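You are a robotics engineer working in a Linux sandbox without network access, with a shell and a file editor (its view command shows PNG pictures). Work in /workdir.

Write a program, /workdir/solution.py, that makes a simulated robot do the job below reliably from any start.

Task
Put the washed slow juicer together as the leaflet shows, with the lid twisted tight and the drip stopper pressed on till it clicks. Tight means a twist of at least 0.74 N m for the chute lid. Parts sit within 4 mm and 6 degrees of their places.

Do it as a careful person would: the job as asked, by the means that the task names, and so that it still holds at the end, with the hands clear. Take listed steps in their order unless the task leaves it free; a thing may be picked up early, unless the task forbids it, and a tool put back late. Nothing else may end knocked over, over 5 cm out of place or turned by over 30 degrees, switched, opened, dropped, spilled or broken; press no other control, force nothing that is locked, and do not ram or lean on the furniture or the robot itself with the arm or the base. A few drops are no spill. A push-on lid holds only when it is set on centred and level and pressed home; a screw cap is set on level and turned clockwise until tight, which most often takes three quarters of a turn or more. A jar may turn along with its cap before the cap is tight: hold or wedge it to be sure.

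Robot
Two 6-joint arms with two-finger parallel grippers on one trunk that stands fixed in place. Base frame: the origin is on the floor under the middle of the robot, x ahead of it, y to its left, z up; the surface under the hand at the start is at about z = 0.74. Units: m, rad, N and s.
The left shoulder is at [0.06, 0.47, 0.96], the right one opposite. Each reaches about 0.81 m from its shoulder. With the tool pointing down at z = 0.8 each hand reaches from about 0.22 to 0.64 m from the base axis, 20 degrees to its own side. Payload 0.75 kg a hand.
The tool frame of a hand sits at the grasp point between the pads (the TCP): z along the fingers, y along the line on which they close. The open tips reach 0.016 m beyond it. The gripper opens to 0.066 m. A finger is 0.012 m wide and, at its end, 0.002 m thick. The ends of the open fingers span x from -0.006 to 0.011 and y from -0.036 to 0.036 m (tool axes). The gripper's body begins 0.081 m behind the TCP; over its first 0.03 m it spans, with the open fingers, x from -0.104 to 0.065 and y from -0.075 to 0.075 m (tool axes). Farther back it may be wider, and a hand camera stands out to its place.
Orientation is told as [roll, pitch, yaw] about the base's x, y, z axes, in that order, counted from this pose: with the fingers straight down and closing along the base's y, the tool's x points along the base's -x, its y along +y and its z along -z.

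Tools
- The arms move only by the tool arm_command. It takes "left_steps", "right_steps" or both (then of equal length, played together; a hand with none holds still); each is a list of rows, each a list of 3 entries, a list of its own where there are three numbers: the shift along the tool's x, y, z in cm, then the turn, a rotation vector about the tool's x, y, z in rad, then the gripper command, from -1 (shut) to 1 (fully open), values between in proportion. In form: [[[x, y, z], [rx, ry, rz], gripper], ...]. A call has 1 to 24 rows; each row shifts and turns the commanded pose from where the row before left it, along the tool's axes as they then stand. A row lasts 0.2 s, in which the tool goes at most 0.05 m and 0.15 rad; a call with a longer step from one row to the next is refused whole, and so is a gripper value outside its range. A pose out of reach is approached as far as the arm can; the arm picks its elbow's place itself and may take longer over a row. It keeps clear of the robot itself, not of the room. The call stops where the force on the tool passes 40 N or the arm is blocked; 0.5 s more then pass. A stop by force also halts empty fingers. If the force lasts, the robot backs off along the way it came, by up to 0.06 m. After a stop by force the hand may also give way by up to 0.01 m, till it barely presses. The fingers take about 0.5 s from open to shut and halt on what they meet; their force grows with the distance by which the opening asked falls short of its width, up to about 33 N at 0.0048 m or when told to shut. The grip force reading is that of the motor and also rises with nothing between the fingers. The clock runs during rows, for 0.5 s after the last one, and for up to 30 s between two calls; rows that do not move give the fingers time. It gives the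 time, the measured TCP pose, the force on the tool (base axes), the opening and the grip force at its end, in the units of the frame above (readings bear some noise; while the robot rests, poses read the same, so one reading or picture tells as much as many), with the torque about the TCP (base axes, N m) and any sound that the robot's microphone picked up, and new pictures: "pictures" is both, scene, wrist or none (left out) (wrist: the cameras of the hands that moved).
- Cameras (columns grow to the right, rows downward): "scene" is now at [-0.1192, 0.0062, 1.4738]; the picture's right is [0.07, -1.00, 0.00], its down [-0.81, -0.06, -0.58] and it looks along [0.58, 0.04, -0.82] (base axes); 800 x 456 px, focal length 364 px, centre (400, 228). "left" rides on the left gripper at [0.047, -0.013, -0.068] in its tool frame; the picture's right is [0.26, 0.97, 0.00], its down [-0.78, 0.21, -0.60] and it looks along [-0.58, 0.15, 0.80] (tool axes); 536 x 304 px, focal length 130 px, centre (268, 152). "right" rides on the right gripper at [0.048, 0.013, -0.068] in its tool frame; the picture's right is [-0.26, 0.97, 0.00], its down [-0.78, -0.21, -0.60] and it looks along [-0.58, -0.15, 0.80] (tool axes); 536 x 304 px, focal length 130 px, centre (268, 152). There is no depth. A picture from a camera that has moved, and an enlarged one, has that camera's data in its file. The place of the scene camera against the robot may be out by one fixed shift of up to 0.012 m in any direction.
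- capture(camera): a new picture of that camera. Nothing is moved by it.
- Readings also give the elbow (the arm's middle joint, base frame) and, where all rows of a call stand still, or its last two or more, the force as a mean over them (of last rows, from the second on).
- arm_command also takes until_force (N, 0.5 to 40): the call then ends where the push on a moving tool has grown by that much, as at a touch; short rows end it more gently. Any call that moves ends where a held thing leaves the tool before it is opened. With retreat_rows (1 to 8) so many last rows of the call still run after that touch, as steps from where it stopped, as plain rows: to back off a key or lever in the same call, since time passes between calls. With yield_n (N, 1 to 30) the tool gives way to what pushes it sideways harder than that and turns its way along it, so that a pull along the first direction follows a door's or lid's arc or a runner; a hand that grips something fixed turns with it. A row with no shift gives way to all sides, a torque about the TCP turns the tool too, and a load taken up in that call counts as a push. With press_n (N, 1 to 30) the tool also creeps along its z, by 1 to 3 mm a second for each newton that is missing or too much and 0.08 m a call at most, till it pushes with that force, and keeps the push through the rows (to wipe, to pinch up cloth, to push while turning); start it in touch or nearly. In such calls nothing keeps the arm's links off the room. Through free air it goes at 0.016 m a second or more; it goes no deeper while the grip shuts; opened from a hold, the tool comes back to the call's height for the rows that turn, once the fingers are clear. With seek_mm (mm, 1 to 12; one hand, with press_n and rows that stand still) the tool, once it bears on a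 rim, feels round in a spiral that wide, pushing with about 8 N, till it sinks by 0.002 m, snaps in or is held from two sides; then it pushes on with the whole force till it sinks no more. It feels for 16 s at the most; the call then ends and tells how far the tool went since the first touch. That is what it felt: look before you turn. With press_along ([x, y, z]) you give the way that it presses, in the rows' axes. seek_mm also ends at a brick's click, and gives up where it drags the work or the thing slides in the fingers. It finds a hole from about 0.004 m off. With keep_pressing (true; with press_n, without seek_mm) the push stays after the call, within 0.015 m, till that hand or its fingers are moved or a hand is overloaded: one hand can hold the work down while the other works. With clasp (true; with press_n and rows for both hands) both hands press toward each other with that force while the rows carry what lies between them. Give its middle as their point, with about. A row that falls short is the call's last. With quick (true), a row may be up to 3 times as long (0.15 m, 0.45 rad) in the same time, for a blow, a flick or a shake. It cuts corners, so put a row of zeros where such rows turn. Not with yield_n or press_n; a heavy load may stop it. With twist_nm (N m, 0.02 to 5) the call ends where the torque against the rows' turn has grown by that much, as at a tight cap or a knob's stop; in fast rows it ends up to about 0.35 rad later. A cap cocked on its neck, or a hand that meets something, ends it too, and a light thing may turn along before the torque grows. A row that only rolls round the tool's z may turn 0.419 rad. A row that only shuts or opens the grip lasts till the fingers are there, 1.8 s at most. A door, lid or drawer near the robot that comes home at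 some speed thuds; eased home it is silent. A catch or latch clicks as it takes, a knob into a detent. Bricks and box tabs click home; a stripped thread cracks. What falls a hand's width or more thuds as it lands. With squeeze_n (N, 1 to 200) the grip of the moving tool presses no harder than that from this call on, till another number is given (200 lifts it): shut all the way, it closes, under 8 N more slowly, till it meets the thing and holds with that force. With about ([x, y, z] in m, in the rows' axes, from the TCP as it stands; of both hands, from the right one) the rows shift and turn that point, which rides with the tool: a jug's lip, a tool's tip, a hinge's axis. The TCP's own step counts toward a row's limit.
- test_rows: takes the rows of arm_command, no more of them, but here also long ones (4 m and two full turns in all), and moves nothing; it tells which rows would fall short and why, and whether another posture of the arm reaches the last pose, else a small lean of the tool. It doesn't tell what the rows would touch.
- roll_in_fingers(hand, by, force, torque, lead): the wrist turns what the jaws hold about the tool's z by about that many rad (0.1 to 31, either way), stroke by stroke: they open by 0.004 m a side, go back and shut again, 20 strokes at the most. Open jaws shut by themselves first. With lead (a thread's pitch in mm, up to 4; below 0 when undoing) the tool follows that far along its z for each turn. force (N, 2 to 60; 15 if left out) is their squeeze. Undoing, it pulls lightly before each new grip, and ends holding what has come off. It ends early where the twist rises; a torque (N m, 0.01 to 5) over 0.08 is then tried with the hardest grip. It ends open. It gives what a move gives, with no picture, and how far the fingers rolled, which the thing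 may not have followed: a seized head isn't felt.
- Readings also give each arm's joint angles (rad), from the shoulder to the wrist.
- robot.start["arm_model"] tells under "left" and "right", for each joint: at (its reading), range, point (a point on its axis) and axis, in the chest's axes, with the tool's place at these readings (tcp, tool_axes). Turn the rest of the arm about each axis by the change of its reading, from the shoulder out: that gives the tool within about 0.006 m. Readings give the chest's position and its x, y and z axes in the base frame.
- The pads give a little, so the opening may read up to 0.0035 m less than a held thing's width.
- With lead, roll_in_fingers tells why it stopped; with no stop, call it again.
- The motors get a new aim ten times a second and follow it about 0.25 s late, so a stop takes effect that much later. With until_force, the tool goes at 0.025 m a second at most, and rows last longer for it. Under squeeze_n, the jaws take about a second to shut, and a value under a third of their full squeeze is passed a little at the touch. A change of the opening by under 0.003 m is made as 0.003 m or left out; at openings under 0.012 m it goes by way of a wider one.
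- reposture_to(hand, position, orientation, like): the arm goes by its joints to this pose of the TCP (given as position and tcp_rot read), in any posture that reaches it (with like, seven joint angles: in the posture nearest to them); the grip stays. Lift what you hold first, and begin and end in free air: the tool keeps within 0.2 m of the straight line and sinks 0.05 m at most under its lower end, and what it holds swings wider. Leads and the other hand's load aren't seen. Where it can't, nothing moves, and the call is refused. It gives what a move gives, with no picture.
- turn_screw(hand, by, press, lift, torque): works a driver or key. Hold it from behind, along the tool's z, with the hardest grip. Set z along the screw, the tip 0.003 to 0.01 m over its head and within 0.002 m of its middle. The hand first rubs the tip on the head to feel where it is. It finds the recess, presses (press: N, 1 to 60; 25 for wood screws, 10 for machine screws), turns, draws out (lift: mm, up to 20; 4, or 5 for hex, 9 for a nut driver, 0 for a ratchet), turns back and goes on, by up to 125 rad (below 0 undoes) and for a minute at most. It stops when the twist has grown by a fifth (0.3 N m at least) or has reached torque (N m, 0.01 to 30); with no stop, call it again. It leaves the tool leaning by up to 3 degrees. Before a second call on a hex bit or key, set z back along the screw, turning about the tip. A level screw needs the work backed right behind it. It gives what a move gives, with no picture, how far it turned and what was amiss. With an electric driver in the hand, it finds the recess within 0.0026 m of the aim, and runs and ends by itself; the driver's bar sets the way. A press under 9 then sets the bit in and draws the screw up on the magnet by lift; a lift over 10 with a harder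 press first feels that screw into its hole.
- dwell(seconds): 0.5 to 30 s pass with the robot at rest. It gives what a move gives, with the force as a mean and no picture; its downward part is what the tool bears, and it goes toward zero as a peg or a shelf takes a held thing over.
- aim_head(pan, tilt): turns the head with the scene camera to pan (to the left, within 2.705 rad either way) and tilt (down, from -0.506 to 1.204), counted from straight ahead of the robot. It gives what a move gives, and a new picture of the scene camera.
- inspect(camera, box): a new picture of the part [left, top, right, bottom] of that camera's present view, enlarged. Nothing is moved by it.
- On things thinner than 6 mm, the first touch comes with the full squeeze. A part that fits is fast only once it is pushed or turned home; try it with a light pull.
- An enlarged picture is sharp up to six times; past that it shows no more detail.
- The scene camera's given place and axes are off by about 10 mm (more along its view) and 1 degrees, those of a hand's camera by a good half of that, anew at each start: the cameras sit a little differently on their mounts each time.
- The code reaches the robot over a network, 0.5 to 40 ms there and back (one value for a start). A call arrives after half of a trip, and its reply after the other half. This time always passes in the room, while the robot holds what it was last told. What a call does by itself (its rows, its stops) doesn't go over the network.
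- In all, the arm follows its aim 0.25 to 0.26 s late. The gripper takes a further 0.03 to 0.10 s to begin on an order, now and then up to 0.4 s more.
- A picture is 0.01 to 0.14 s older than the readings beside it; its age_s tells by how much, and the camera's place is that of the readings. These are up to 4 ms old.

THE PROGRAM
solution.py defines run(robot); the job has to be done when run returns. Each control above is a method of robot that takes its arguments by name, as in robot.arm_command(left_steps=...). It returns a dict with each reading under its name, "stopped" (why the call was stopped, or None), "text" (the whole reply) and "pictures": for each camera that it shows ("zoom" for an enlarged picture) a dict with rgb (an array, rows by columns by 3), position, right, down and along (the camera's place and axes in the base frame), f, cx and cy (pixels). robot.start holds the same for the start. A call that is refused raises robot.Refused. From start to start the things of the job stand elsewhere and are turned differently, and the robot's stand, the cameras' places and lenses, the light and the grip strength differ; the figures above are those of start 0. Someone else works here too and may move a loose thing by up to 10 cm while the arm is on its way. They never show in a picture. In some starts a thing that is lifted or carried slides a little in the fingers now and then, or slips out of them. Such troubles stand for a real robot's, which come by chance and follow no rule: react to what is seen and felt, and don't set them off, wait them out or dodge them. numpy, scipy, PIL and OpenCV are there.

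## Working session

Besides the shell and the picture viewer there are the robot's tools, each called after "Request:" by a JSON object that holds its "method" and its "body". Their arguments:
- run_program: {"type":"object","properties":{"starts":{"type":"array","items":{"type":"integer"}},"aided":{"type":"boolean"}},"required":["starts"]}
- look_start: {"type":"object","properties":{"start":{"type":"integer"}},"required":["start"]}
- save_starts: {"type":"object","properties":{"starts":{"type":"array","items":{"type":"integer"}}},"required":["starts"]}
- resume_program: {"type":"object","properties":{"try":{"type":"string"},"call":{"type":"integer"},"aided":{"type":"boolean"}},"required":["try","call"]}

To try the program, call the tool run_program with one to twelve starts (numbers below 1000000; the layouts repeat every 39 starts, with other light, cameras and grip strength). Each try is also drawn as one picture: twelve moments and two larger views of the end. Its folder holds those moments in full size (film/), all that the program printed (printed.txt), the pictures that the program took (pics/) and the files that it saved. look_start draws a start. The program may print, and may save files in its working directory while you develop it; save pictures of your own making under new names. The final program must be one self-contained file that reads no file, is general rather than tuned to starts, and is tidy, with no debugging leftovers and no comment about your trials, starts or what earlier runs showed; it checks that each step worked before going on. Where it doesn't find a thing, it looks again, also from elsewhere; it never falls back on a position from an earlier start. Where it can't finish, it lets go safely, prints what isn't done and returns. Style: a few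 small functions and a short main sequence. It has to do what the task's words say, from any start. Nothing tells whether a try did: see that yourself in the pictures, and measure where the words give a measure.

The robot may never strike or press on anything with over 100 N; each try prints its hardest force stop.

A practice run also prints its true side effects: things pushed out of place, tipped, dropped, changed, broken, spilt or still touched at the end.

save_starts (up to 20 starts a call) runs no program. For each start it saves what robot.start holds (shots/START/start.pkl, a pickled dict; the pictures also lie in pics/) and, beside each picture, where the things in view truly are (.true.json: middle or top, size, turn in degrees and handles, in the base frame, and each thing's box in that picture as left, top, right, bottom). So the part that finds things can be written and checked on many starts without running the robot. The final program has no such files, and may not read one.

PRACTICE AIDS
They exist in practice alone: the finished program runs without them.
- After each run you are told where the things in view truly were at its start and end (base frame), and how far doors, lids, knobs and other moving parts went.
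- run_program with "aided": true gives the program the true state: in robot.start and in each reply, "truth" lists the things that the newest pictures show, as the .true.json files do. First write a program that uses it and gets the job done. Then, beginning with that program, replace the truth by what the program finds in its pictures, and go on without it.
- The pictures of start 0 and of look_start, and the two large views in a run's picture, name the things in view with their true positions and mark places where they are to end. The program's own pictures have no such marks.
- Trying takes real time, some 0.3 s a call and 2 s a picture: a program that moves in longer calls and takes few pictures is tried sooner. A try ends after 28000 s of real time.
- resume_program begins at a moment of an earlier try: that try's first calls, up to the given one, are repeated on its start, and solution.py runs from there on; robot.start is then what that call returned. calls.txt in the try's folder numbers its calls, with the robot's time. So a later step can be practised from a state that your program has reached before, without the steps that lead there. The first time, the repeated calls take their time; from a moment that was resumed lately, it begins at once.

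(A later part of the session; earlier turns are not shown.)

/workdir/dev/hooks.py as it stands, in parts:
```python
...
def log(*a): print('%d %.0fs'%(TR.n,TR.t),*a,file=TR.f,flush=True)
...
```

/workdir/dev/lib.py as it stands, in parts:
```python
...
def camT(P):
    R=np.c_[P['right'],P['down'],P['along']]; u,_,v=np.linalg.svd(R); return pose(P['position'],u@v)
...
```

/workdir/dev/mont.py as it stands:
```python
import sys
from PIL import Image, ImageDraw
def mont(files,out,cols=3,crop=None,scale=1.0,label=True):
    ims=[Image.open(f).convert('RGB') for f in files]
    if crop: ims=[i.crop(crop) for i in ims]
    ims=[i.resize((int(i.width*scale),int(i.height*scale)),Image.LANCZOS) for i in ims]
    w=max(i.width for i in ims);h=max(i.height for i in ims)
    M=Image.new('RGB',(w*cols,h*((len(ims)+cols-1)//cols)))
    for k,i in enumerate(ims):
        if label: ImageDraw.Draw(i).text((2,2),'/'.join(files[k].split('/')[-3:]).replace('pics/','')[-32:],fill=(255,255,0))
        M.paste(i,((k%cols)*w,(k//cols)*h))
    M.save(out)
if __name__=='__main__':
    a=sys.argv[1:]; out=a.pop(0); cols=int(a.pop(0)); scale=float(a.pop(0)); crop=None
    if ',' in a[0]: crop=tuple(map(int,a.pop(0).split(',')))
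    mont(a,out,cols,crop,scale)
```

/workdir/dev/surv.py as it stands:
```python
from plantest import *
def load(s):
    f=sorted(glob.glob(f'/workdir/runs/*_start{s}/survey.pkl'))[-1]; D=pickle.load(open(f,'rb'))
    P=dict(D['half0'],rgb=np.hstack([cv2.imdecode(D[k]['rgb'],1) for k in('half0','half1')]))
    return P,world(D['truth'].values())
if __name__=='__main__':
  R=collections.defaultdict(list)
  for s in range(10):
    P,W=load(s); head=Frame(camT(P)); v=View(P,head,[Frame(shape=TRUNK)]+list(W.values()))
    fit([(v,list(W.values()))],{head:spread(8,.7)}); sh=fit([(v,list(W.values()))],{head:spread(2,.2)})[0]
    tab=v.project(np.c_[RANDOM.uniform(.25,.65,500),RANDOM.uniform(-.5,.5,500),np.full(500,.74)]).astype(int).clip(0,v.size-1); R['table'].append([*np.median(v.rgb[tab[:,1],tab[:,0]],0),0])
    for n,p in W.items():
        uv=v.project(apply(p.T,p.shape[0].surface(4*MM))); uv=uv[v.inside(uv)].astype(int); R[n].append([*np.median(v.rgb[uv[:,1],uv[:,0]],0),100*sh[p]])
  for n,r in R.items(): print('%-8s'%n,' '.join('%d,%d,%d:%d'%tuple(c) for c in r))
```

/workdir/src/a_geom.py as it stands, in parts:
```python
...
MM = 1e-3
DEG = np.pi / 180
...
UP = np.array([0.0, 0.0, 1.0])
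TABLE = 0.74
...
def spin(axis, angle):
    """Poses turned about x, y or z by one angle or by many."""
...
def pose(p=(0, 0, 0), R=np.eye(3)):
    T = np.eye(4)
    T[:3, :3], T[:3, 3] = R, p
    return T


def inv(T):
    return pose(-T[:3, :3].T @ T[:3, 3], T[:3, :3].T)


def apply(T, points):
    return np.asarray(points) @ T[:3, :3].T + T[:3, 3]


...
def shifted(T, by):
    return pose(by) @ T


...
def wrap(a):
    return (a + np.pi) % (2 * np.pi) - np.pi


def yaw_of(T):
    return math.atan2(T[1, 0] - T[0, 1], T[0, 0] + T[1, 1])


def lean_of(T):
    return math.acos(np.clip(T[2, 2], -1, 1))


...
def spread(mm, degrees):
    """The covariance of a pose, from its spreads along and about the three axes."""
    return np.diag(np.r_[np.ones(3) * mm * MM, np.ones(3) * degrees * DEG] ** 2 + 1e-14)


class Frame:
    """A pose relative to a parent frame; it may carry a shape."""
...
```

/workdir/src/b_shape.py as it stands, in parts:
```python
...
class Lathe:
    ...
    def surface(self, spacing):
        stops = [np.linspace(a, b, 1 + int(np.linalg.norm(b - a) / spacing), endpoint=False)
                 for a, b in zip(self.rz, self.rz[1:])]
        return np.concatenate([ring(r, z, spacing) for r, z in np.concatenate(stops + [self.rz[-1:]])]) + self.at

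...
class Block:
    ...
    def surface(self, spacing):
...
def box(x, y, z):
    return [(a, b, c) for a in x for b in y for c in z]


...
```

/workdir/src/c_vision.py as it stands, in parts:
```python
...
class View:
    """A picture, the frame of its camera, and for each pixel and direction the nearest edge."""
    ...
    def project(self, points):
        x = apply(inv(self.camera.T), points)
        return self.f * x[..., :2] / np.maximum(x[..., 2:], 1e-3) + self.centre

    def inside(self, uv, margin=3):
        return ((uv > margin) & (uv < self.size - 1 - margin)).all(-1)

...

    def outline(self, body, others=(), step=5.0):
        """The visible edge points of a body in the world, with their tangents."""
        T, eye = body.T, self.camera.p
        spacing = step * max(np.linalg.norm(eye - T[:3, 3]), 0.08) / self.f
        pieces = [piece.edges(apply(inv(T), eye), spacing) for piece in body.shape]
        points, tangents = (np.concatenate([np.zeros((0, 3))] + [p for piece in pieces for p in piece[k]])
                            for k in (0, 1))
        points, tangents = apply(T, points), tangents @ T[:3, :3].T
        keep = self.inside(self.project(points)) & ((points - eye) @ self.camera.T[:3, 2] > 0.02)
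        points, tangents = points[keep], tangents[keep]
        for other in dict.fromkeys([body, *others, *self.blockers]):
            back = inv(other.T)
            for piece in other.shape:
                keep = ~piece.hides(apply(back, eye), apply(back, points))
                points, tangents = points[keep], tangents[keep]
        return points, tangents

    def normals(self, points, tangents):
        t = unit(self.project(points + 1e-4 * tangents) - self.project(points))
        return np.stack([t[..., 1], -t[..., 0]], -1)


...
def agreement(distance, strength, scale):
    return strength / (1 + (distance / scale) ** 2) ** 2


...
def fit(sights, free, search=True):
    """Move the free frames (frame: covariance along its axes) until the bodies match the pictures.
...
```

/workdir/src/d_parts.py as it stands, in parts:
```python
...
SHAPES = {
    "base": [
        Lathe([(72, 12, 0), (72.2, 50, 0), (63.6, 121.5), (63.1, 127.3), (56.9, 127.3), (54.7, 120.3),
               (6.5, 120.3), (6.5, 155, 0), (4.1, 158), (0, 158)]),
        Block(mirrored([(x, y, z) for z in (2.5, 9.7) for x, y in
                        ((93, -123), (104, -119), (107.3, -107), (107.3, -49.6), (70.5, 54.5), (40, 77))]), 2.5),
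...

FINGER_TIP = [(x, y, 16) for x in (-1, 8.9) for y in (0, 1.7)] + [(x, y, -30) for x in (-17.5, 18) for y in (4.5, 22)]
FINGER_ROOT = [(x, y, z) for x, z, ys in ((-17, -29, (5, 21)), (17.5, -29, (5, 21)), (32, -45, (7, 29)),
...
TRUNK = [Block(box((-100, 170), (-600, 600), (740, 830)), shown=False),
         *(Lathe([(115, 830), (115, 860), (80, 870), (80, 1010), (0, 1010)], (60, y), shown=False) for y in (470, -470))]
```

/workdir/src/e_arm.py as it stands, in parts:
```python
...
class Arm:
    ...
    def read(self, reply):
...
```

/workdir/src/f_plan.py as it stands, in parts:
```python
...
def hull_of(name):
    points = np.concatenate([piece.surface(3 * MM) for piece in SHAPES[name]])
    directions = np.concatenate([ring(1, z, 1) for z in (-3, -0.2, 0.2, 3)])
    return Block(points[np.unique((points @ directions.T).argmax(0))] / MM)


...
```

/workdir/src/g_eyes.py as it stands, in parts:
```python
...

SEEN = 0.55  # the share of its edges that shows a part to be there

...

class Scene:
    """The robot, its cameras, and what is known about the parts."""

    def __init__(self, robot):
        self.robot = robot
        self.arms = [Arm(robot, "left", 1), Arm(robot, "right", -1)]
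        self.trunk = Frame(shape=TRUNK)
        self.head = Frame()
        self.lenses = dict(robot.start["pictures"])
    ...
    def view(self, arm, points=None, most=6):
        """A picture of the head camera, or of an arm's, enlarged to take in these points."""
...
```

```bash
cd /workdir && export OMP_NUM_THREADS=1 OPENBLAS_NUM_THREADS=1 && python3 - <<'E'
s=open('src/d_parts.py').read()
s=s.replace('''FINGER_TIP =''','''COLOURS = {  # in the order of the search, large parts first
    "base": (200, 180, 152), "lid": (55, 50, 47), "basket": (82, 70, 53), "hopper": (210, 192, 163),
    "drum": (100, 93, 87), "cage": (123, 108, 98), "pot": (56, 42, 33), "auger": (103, 73, 54), "pusher": (63, 57, 54),
    "sieve": (175, 110, 66), "beaker": (162, 138, 115), "seal": (190, 80, 58), "stopper": (98, 148, 82)}

FINGER_TIP =''')
open('src/d_parts.py','w').write(s)
E
cat > src/g_find.py <<'E'
# ---------------------------------------------------------------- finding parts

SEEN = 0.55  # the share of its edges that shows a part to be there
WORKTOP = np.array([(0.18, -0.68), (0.79, 0.68)])


def bounds(part):
    return apply(part.T, hull_of(part.name).corners)


def loosely(part, mm, degrees):
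    """A covariance for a part's pose. Only the drum and the base have a heading that matters."""
    heading = degrees[2] if part.name in ("drum", "base") else 0
    return spread(np.array(mm), np.array([*degrees[:2], heading]))


def grid(low, high, step):
    x, y = (np.linspace(a, b, 2 * math.ceil((b - a) / step) + 1)[1::2] for a, b in zip(low, high))
    return np.array(box(x, y, [0]))


def fallen(name):
    """The poses in which a part can lie on the table, other than upright."""
    profile = np.concatenate([piece.rz for piece in SHAPES[name] if isinstance(piece, Lathe) and not piece.at.any()])
    hull = ConvexHull(np.r_[profile, profile * [-1, 1]])
    for ends, (r, z, height) in zip(hull.points[hull.simplices], hull.equations):
        if r > -1e-6 and z > -0.99 and np.linalg.norm(ends[0] - ends[1]) > 0.3 * np.ptp(profile[:, 1]):
            rest = pose(-height * UP) @ spin(Y, math.acos(-z))
            yield from spin(Z, np.arange(0, 360, 15 if z < 0.99 else 360) * DEG) @ rest


def likeness(view, part, within):
    """How well edges and colour bear out that a part is where it is thought to be: 0 to 1."""
    points, tangents = view.outline(part)
    if len(points) < 12:
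        return 0
    found = np.sum(view.misses(view.project(points), view.normals(points, tangents))[1] < within)
    whole = len(view.outline(part, alone=True)[0])
    uv = view.project(np.r_[points, apply(part.T, part.shape[0].surface(4 * MM))])
    u, v = uv[view.inside(uv)].astype(int).T
    tint = np.log((np.median(view.rgb[v, u], 0) + 5) / np.add(COLOURS[part.name], 5))
    return found / (0.6 * len(points) + 0.4 * whole) / (1 + (tint.std() / 0.17) ** 4 + (tint.mean() / 0.7) ** 4)


def candidates(view, shape, area, rests):
    """Slide a shape over an area of the table. Returns the poses where most of its edges are met."""
    distance = np.linalg.norm(view.camera.p - np.r_[area.mean(0), TABLE])
    tile, found = 0.13 * distance, []
    offsets = grid([-tile / 2] * 2, [tile / 2] * 2, 4 * distance / view.f)
    for middle, rest in itertools.product(grid(*area, tile) + TABLE * UP, rests):
        points, tangents = view.outline(Frame(shifted(rest, middle), shape=shape), step=9, alone=True)
        if len(points) > 8:
            every = 1 + len(points) // 90
            points, tangents = points[::every], tangents[::every]
            misses = view.misses(view.project(points + offsets[:, None]), view.normals(points, tangents))
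            score = agreement(*misses[1:], 4).mean(1)
            found.append((score.max(), shifted(rest, middle + offsets[score.argmax()])))
    return [T for _, T in sorted(found, key=lambda entry: -entry[0])]


def search(view, name, area, rests, others):
    """The part as it best matches a view in an area of the table, clear of the others; and how well."""
    best = (0, None)
    for T in candidates(view, SHAPES[name][:1] if name in ("base", "drum") else SHAPES[name], area, rests)[:12]:
        part = Frame(T, shape=SHAPES[name], name=name)
        middle = apply(T, hull_of(name).middle)
        if any(hull_of(other.name).distance(apply(inv(other.T), [middle]))[0] < -8 * MM for other in others):
            continue
        if name in ("base", "drum"):
            turned = [Frame(P, shape=part.shape, name=name) for P in T @ spin(Z, np.arange(0, 360, 10) * DEG)]
            part = max(turned, key=lambda guess: likeness(view, guess, 5))
        fit([(view, [part])], {part: loosely(part, (4, 4, 0) if lean_of(T) < DEG else (4, 4, 4),
                                             (0, 0, 5) if lean_of(T) < DEG else (6, 6, 5))}, search=False)
        best = max(best, (likeness(view, part, 2), part), key=lambda entry: entry[0])
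        if best[0] > 0.75:
            break
    return best
E
mv src/g_eyes.py src/h_eyes.py; mv src/h_work.py src/i_work.py
python3 - <<'E'
s=open('/workdir/src/h_eyes.py').read()
a=s.index('SEEN = 0.55'); b=s.index('class Scene')
s=s[:a]+s[b:]
open('/workdir/src/h_eyes.py','w').write(s)
s=open('/workdir/src/c_vision.py').read()
s=s.replace('def outline(self, body, others=(), step=5.0):','def outline(self, body, others=(), step=5.0, alone=False):')
s=s.replace('for other in dict.fromkeys([body, *others, *self.blockers]):','for other in [body] if alone else dict.fromkeys([body, *others, *self.blockers]):')
open('/workdir/src/c_vision.py','w').write(s)
E
cat > dev/findtest.py <<'E'
from surv import *
for s in map(int,sys.argv[1:]):
    P,W=load(s); head=Frame(camT(P)); v=View(P,head,[Frame(shape=TRUNK)]); t0=time.time(); F={}; out=[]
    for n in COLOURS:
        sc,p=search(v,n,WORKTOP,[np.eye(4)],list(F.values()))
        if p is None: out.append(n+':NONE'); continue
        d=np.linalg.norm(p.p-W[n].p)*1e3
        out.append('%s:%.2f'%(n[:4],sc)+(' !!%.0f'%d if d>35 else '')+(' Y%.0f'%(wrap(yaw_of(p.T)-yaw_of(W[n].T))/DEG) if n in('base','drum') else ''))
        if sc>.4: F[n]=p; v.blockers.append(p)
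    print(s,*out,'%.0fs'%(time.time()-t0),flush=True)
E
(python3 dev/findtest.py 0 1 2 3 4 & python3 dev/findtest.py 5 6 7 8 9; wait)
```

```text
0 base:0.93 Y-1 lid:0.99 bask:0.93 hopp:0.99 drum:0.85 Y-0 cage:0.94 pot:0.92 auge:0.96 push:0.98 siev:0.97 beak:0.95 seal:0.94 stop:0.22 !!484 9s
5 base:0.91 Y0 lid:0.96 bask:0.92 hopp:0.97 drum:0.81 Y1 cage:0.92 pot:0.89 auge:0.89 push:0.92 siev:0.89 beak:0.79 seal:1.00 stop:1.00 10s
1 base:0.93 Y2 lid:0.95 bask:0.90 hopp:0.99 drum:0.82 Y2 cage:0.94 !!37 pot:0.90 auge:0.92 push:0.97 siev:0.92 beak:0.81 seal:0.94 stop:1.00 9s
6 base:0.88 Y-1 lid:0.97 bask:0.85 hopp:0.99 drum:0.83 Y-1 cage:0.91 pot:0.94 auge:0.96 push:0.93 siev:0.88 beak:0.93 seal:0.67 stop:1.00 8s
2 base:0.94 Y-0 lid:0.97 bask:0.86 hopp:0.94 drum:0.81 Y-1 cage:0.93 pot:0.96 auge:0.67 push:0.97 siev:0.72 beak:0.95 seal:0.89 stop:0.96 7s
7 base:0.84 !!40 Y1 lid:0.97 !!43 bask:0.95 hopp:0.97 !!47 drum:0.78 !!39 Y-1 cage:0.96 !!36 pot:0.85 !!42 auge:0.96 !!52 push:0.99 !!38 siev:0.85 beak:0.81 !!47 seal:0.97 stop:1.00 8s
3 base:0.93 Y1 lid:0.86 bask:0.91 hopp:0.99 drum:0.81 Y-0 cage:0.94 pot:0.83 auge:0.95 push:0.96 siev:0.87 beak:0.86 seal:0.92 stop:0.26 !!500 8s
8 base:0.94 Y-1 lid:0.97 bask:0.92 hopp:0.96 drum:0.83 Y-1 cage:0.89 pot:0.96 auge:0.84 push:0.85 siev:0.87 beak:0.65 seal:0.97 stop:1.00 9s
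9 base:0.92 Y2 lid:0.97 bask:0.77 !!201 hopp:0.98 drum:0.88 Y-0 cage:0.30 !!370 pot:0.95 auge:0.88 push:1.00 siev:0.91 beak:0.91 seal:1.00 stop:1.00 8s
4 base:0.81 Y-0 lid:0.90 bask:0.87 hopp:0.93 drum:0.67 Y-1 cage:0.90 pot:0.94 auge:0.66 !!35 push:0.96 siev:0.87 beak:0.86 seal:0.86 stop:1.00 13s
```

```bash
cd /workdir && grep -h DONE runs/009*/log.txt | awk '{k=$4; $1=$2=$3=$4=""; gsub(/ +/," "); a[k]=a[k] $0} END{for(k in a) print k, a[k]}'; grep -h PLAN runs/009*/log.txt | awk '{k=$4; a[k]=a[k] " " substr($5,1,1) $7 "f" $9 "d" $15} END{for(k in a) print k, a[k]}'; grep -l "left the tool" runs/00*/log.txt; f=$(grep -l "left the tool" runs/009*/log.txt); grep -B9 "TROUBLE the right" $f | cut -c1-200
```

```text
basket  [0.3 0.5 0.1] [0.5 0.3 0.1] [1.3 0.6 0.1] [1.5 1.5 0.2] [0.9 8.9 4.6]
drum  [0.4 1.4 0.1] [1.1 1.5 0.3] [0.5 1.3 0.7] [0.8 1.5 0.3] [1.1 1.6 0.2]
hopper  [0.4 2.2 0. ] [0.4 2. 0. ] [ 2.3 13.8 0. ] [0.8 0.3 0.1] [1. 1.6 3.1]
lid  [0.5 1.2 0.1] [0.4 1. 0.1] [1. 1.3 0.1] [0.9 1. 0. ] [0.6 2.6 2.7]
auger  [0.9 1.5 0.2] [1. 1.5 0.1] [ 0.3 -2.4 0.2] [ 0.6 -1.3 0.2] [0.4 3.8 4.2]
stopper  [ 1.6 30.7 0.8] [ 191.7 -102.5 0.4] [ 2.1 27.7 1. ] [0.9 4.6 0.7] [ 313.1 -101.2 0.9]
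pusher  [0.3 0.1 0.2] [ 1.2 -0.5 0.3] [ 3.9 35.4 2.8] [225.2 -41.5 50.9] [2.4 0.5 2.9]
cage  [1.1 0.2 0. ] [ 0.9 -0.1 0.1] [0.3 0.2 0.1] [0.6 1.4 0.1] [2.7 6.5 4.5]
seal  [ 1.7 -2.3 0.2] [ 0.6 -3.7 0.3] [385. -82.3 1. ] [264.4 -82.6 1.1] [ 1.5 -0.6 0.7]
basket  l22f1d19 l34f0d20 l17f0d20 l34f0d20 l34f0d20
drum  l22f0d0 l34f0d0 l11f0d0 l34f0d0 l34f0d0
hopper  r45f0d0 r35f0d0 r30f0d0 r65f0d0 r50f0d0
lid  r35f0d0 r30f0d0 r30f0d0 r60f0d0 r40f0d0
auger  r35f0d0 r30f0d0 r25f0d0 r60f0d1 r40f0d0
stopper  l10f0d0 l10f0d0 l10f0d0 l10f0d0 l10f0d0
pusher  l35f0d0 r40f0d0 r35f0d0 r70f0d11 r50f0d0
cage  l28f0d23 l40f0d24 l22f0d22 l34f0d24 l34f0d24
seal  l22f0d39 l30f0d46 l14f0d32 l26f0d42 r30f0d46
runs/009_start0/log.txt
runs/009_start13/log.txt
runs/009_start4/log.txt
runs/009_start4/log.txt-421 569s PLAN pusher right lean 70 flip 0 pinch 0 cost 8.9 drop 11 0.2s
runs/009_start4/log.txt-425 577s   fit beak:0.65 push:0.81 f:0.68 f:0.71 | hand [ 1.3  0.2  0.3 -0.1  0.3 -0. ] pusher [ 0.  0. -0. -0. -0. -0.] 0.3s
runs/009_start4/log.txt-425 577s       pusher 407.4 -218.5 z-0.0 t0.0 y-36 | true 409 -219 z0..92 t0 y-36
runs/009_start4/log.txt-426 579s   glide r x1 miss [1.2 0.8 0.5] 0.7deg F [ 6.5  1.5 -3.6] Mz 0.07 w48.6
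runs/009_start4/log.txt-427 580s   trim r x1 miss [ 0.  -0.4  0.1] 0.5deg F [ 4.5  0.4 -2.7] Mz 0.18 w48.6
runs/009_start4/log.txt-429 582s   glide r x1 miss [0.5 0.3 1. ] 0.1deg F [ 8.9  1.7 -5.5] Mz 0.0 w26.9
runs/009_start4/log.txt-431 582s   fit beak:0.63 push:0.76 f:0.61 f:0.60 | hand [ 0.5 -0.4  0.7 -0.   0.1 -0. ] pusher [ 0.5 -0.8  1.  -0.7  0.1 -0. ] 0.4s
runs/009_start4/log.txt-431 582s       pusher 407.3 -218.8 z39.2 t0.7 y-36 | true 408 -219 z39..132 t1 y-36
runs/009_start4/log.txt-432 588s    ! arm_command heard: thud | stopped in row 15 (right hand): the held thing left the tool; the commanded pose is now the measured one
runs/009_start4/log.txt:432 588s TROUBLE the right arm was stopped: stopped in row 15 (right hand): the held thing left the tool; the commanded pose is now the measured one
```

```bash
cd /workdir && ls runs/009_start4/film; tail -5 runs/009_start4/log.txt | cut -c1-250; grep -A14 "^432 " runs/009_start4/raw.txt | cut -c1-200; python3 - <<'E'
import pickle
S=pickle.load(open('/workdir/runs/009_start4/state_end.pkl','rb')); print(S['truth']['pusher'])
E
python3 dev/mont.py /tmp/a.png 2 0.8 $(ls runs/009_start4/film/* | tail -2)
```

```text
00_0s.png
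01_27s.png
02_57s.png
03_94s.png
04_122s.png
05_155s.png
06_194s.png
07_243s.png
08_306s.png
09_404s.png
10_503s.png
11_591s.png
432 588s    ! arm_command heard: thud | stopped in row 15 (right hand): the held thing left the tool; the commanded pose is now the measured one
432 588s TROUBLE the right arm was stopped: stopped in row 15 (right hand): the held thing left the tool; the commanded pose is now the measured one
435 591s   glide r x1 miss [-0.7  0.8  5.6] 0.6deg F [ 0.4  1.4 -4.9] Mz -0.08 w37.1
435 591s DONE pusher [225.2 -41.5  50.9]
435 591s STATE end {'arm_command': '248:1516s', 'aim_head': '1:5s', 'inspectscene': '99:251s', 'inspectleft': '60:107s', 'inspectright': '27:43s'} cpu 180 mem 179192
432 arm_command {'right_steps': 15} 
 time: 587.9
left_position: [0.2628, 0.5576, 1.0973]
left_tcp_rot: [-0.05, -0.009, 0.386]
left_contact_force: [0.5, 0.2, -0.2]
left_moment: [0.04, 0.0, 0.08]
left_grip_width: 0.0661
left_grip_force: 0.1
left_joint angles: [-0.454, -0.452, 0.0, 1.885, 0.052, 1.703, -0.061]
left_elbow: [-0.0101, 0.436, 1.256]
right_position: [0.5347, -0.0965, 0.9745]
right_tcp_rot: [-0.114, -0.398, 1.379]
right_contact_force: [6.8, 4.6, 3.2]
right_moment: [-0.03, 0.15, 0.0]
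right_grip_width: 0.0
{'name': 'fruit pusher', 'centre': [0.536, -0.085, 0.765], 'size': [0.048, 0.048, 0.092], 'yaw': 18.0, 'tilt': 95, 'foot_top_z': [0.732, 0.797]}
```

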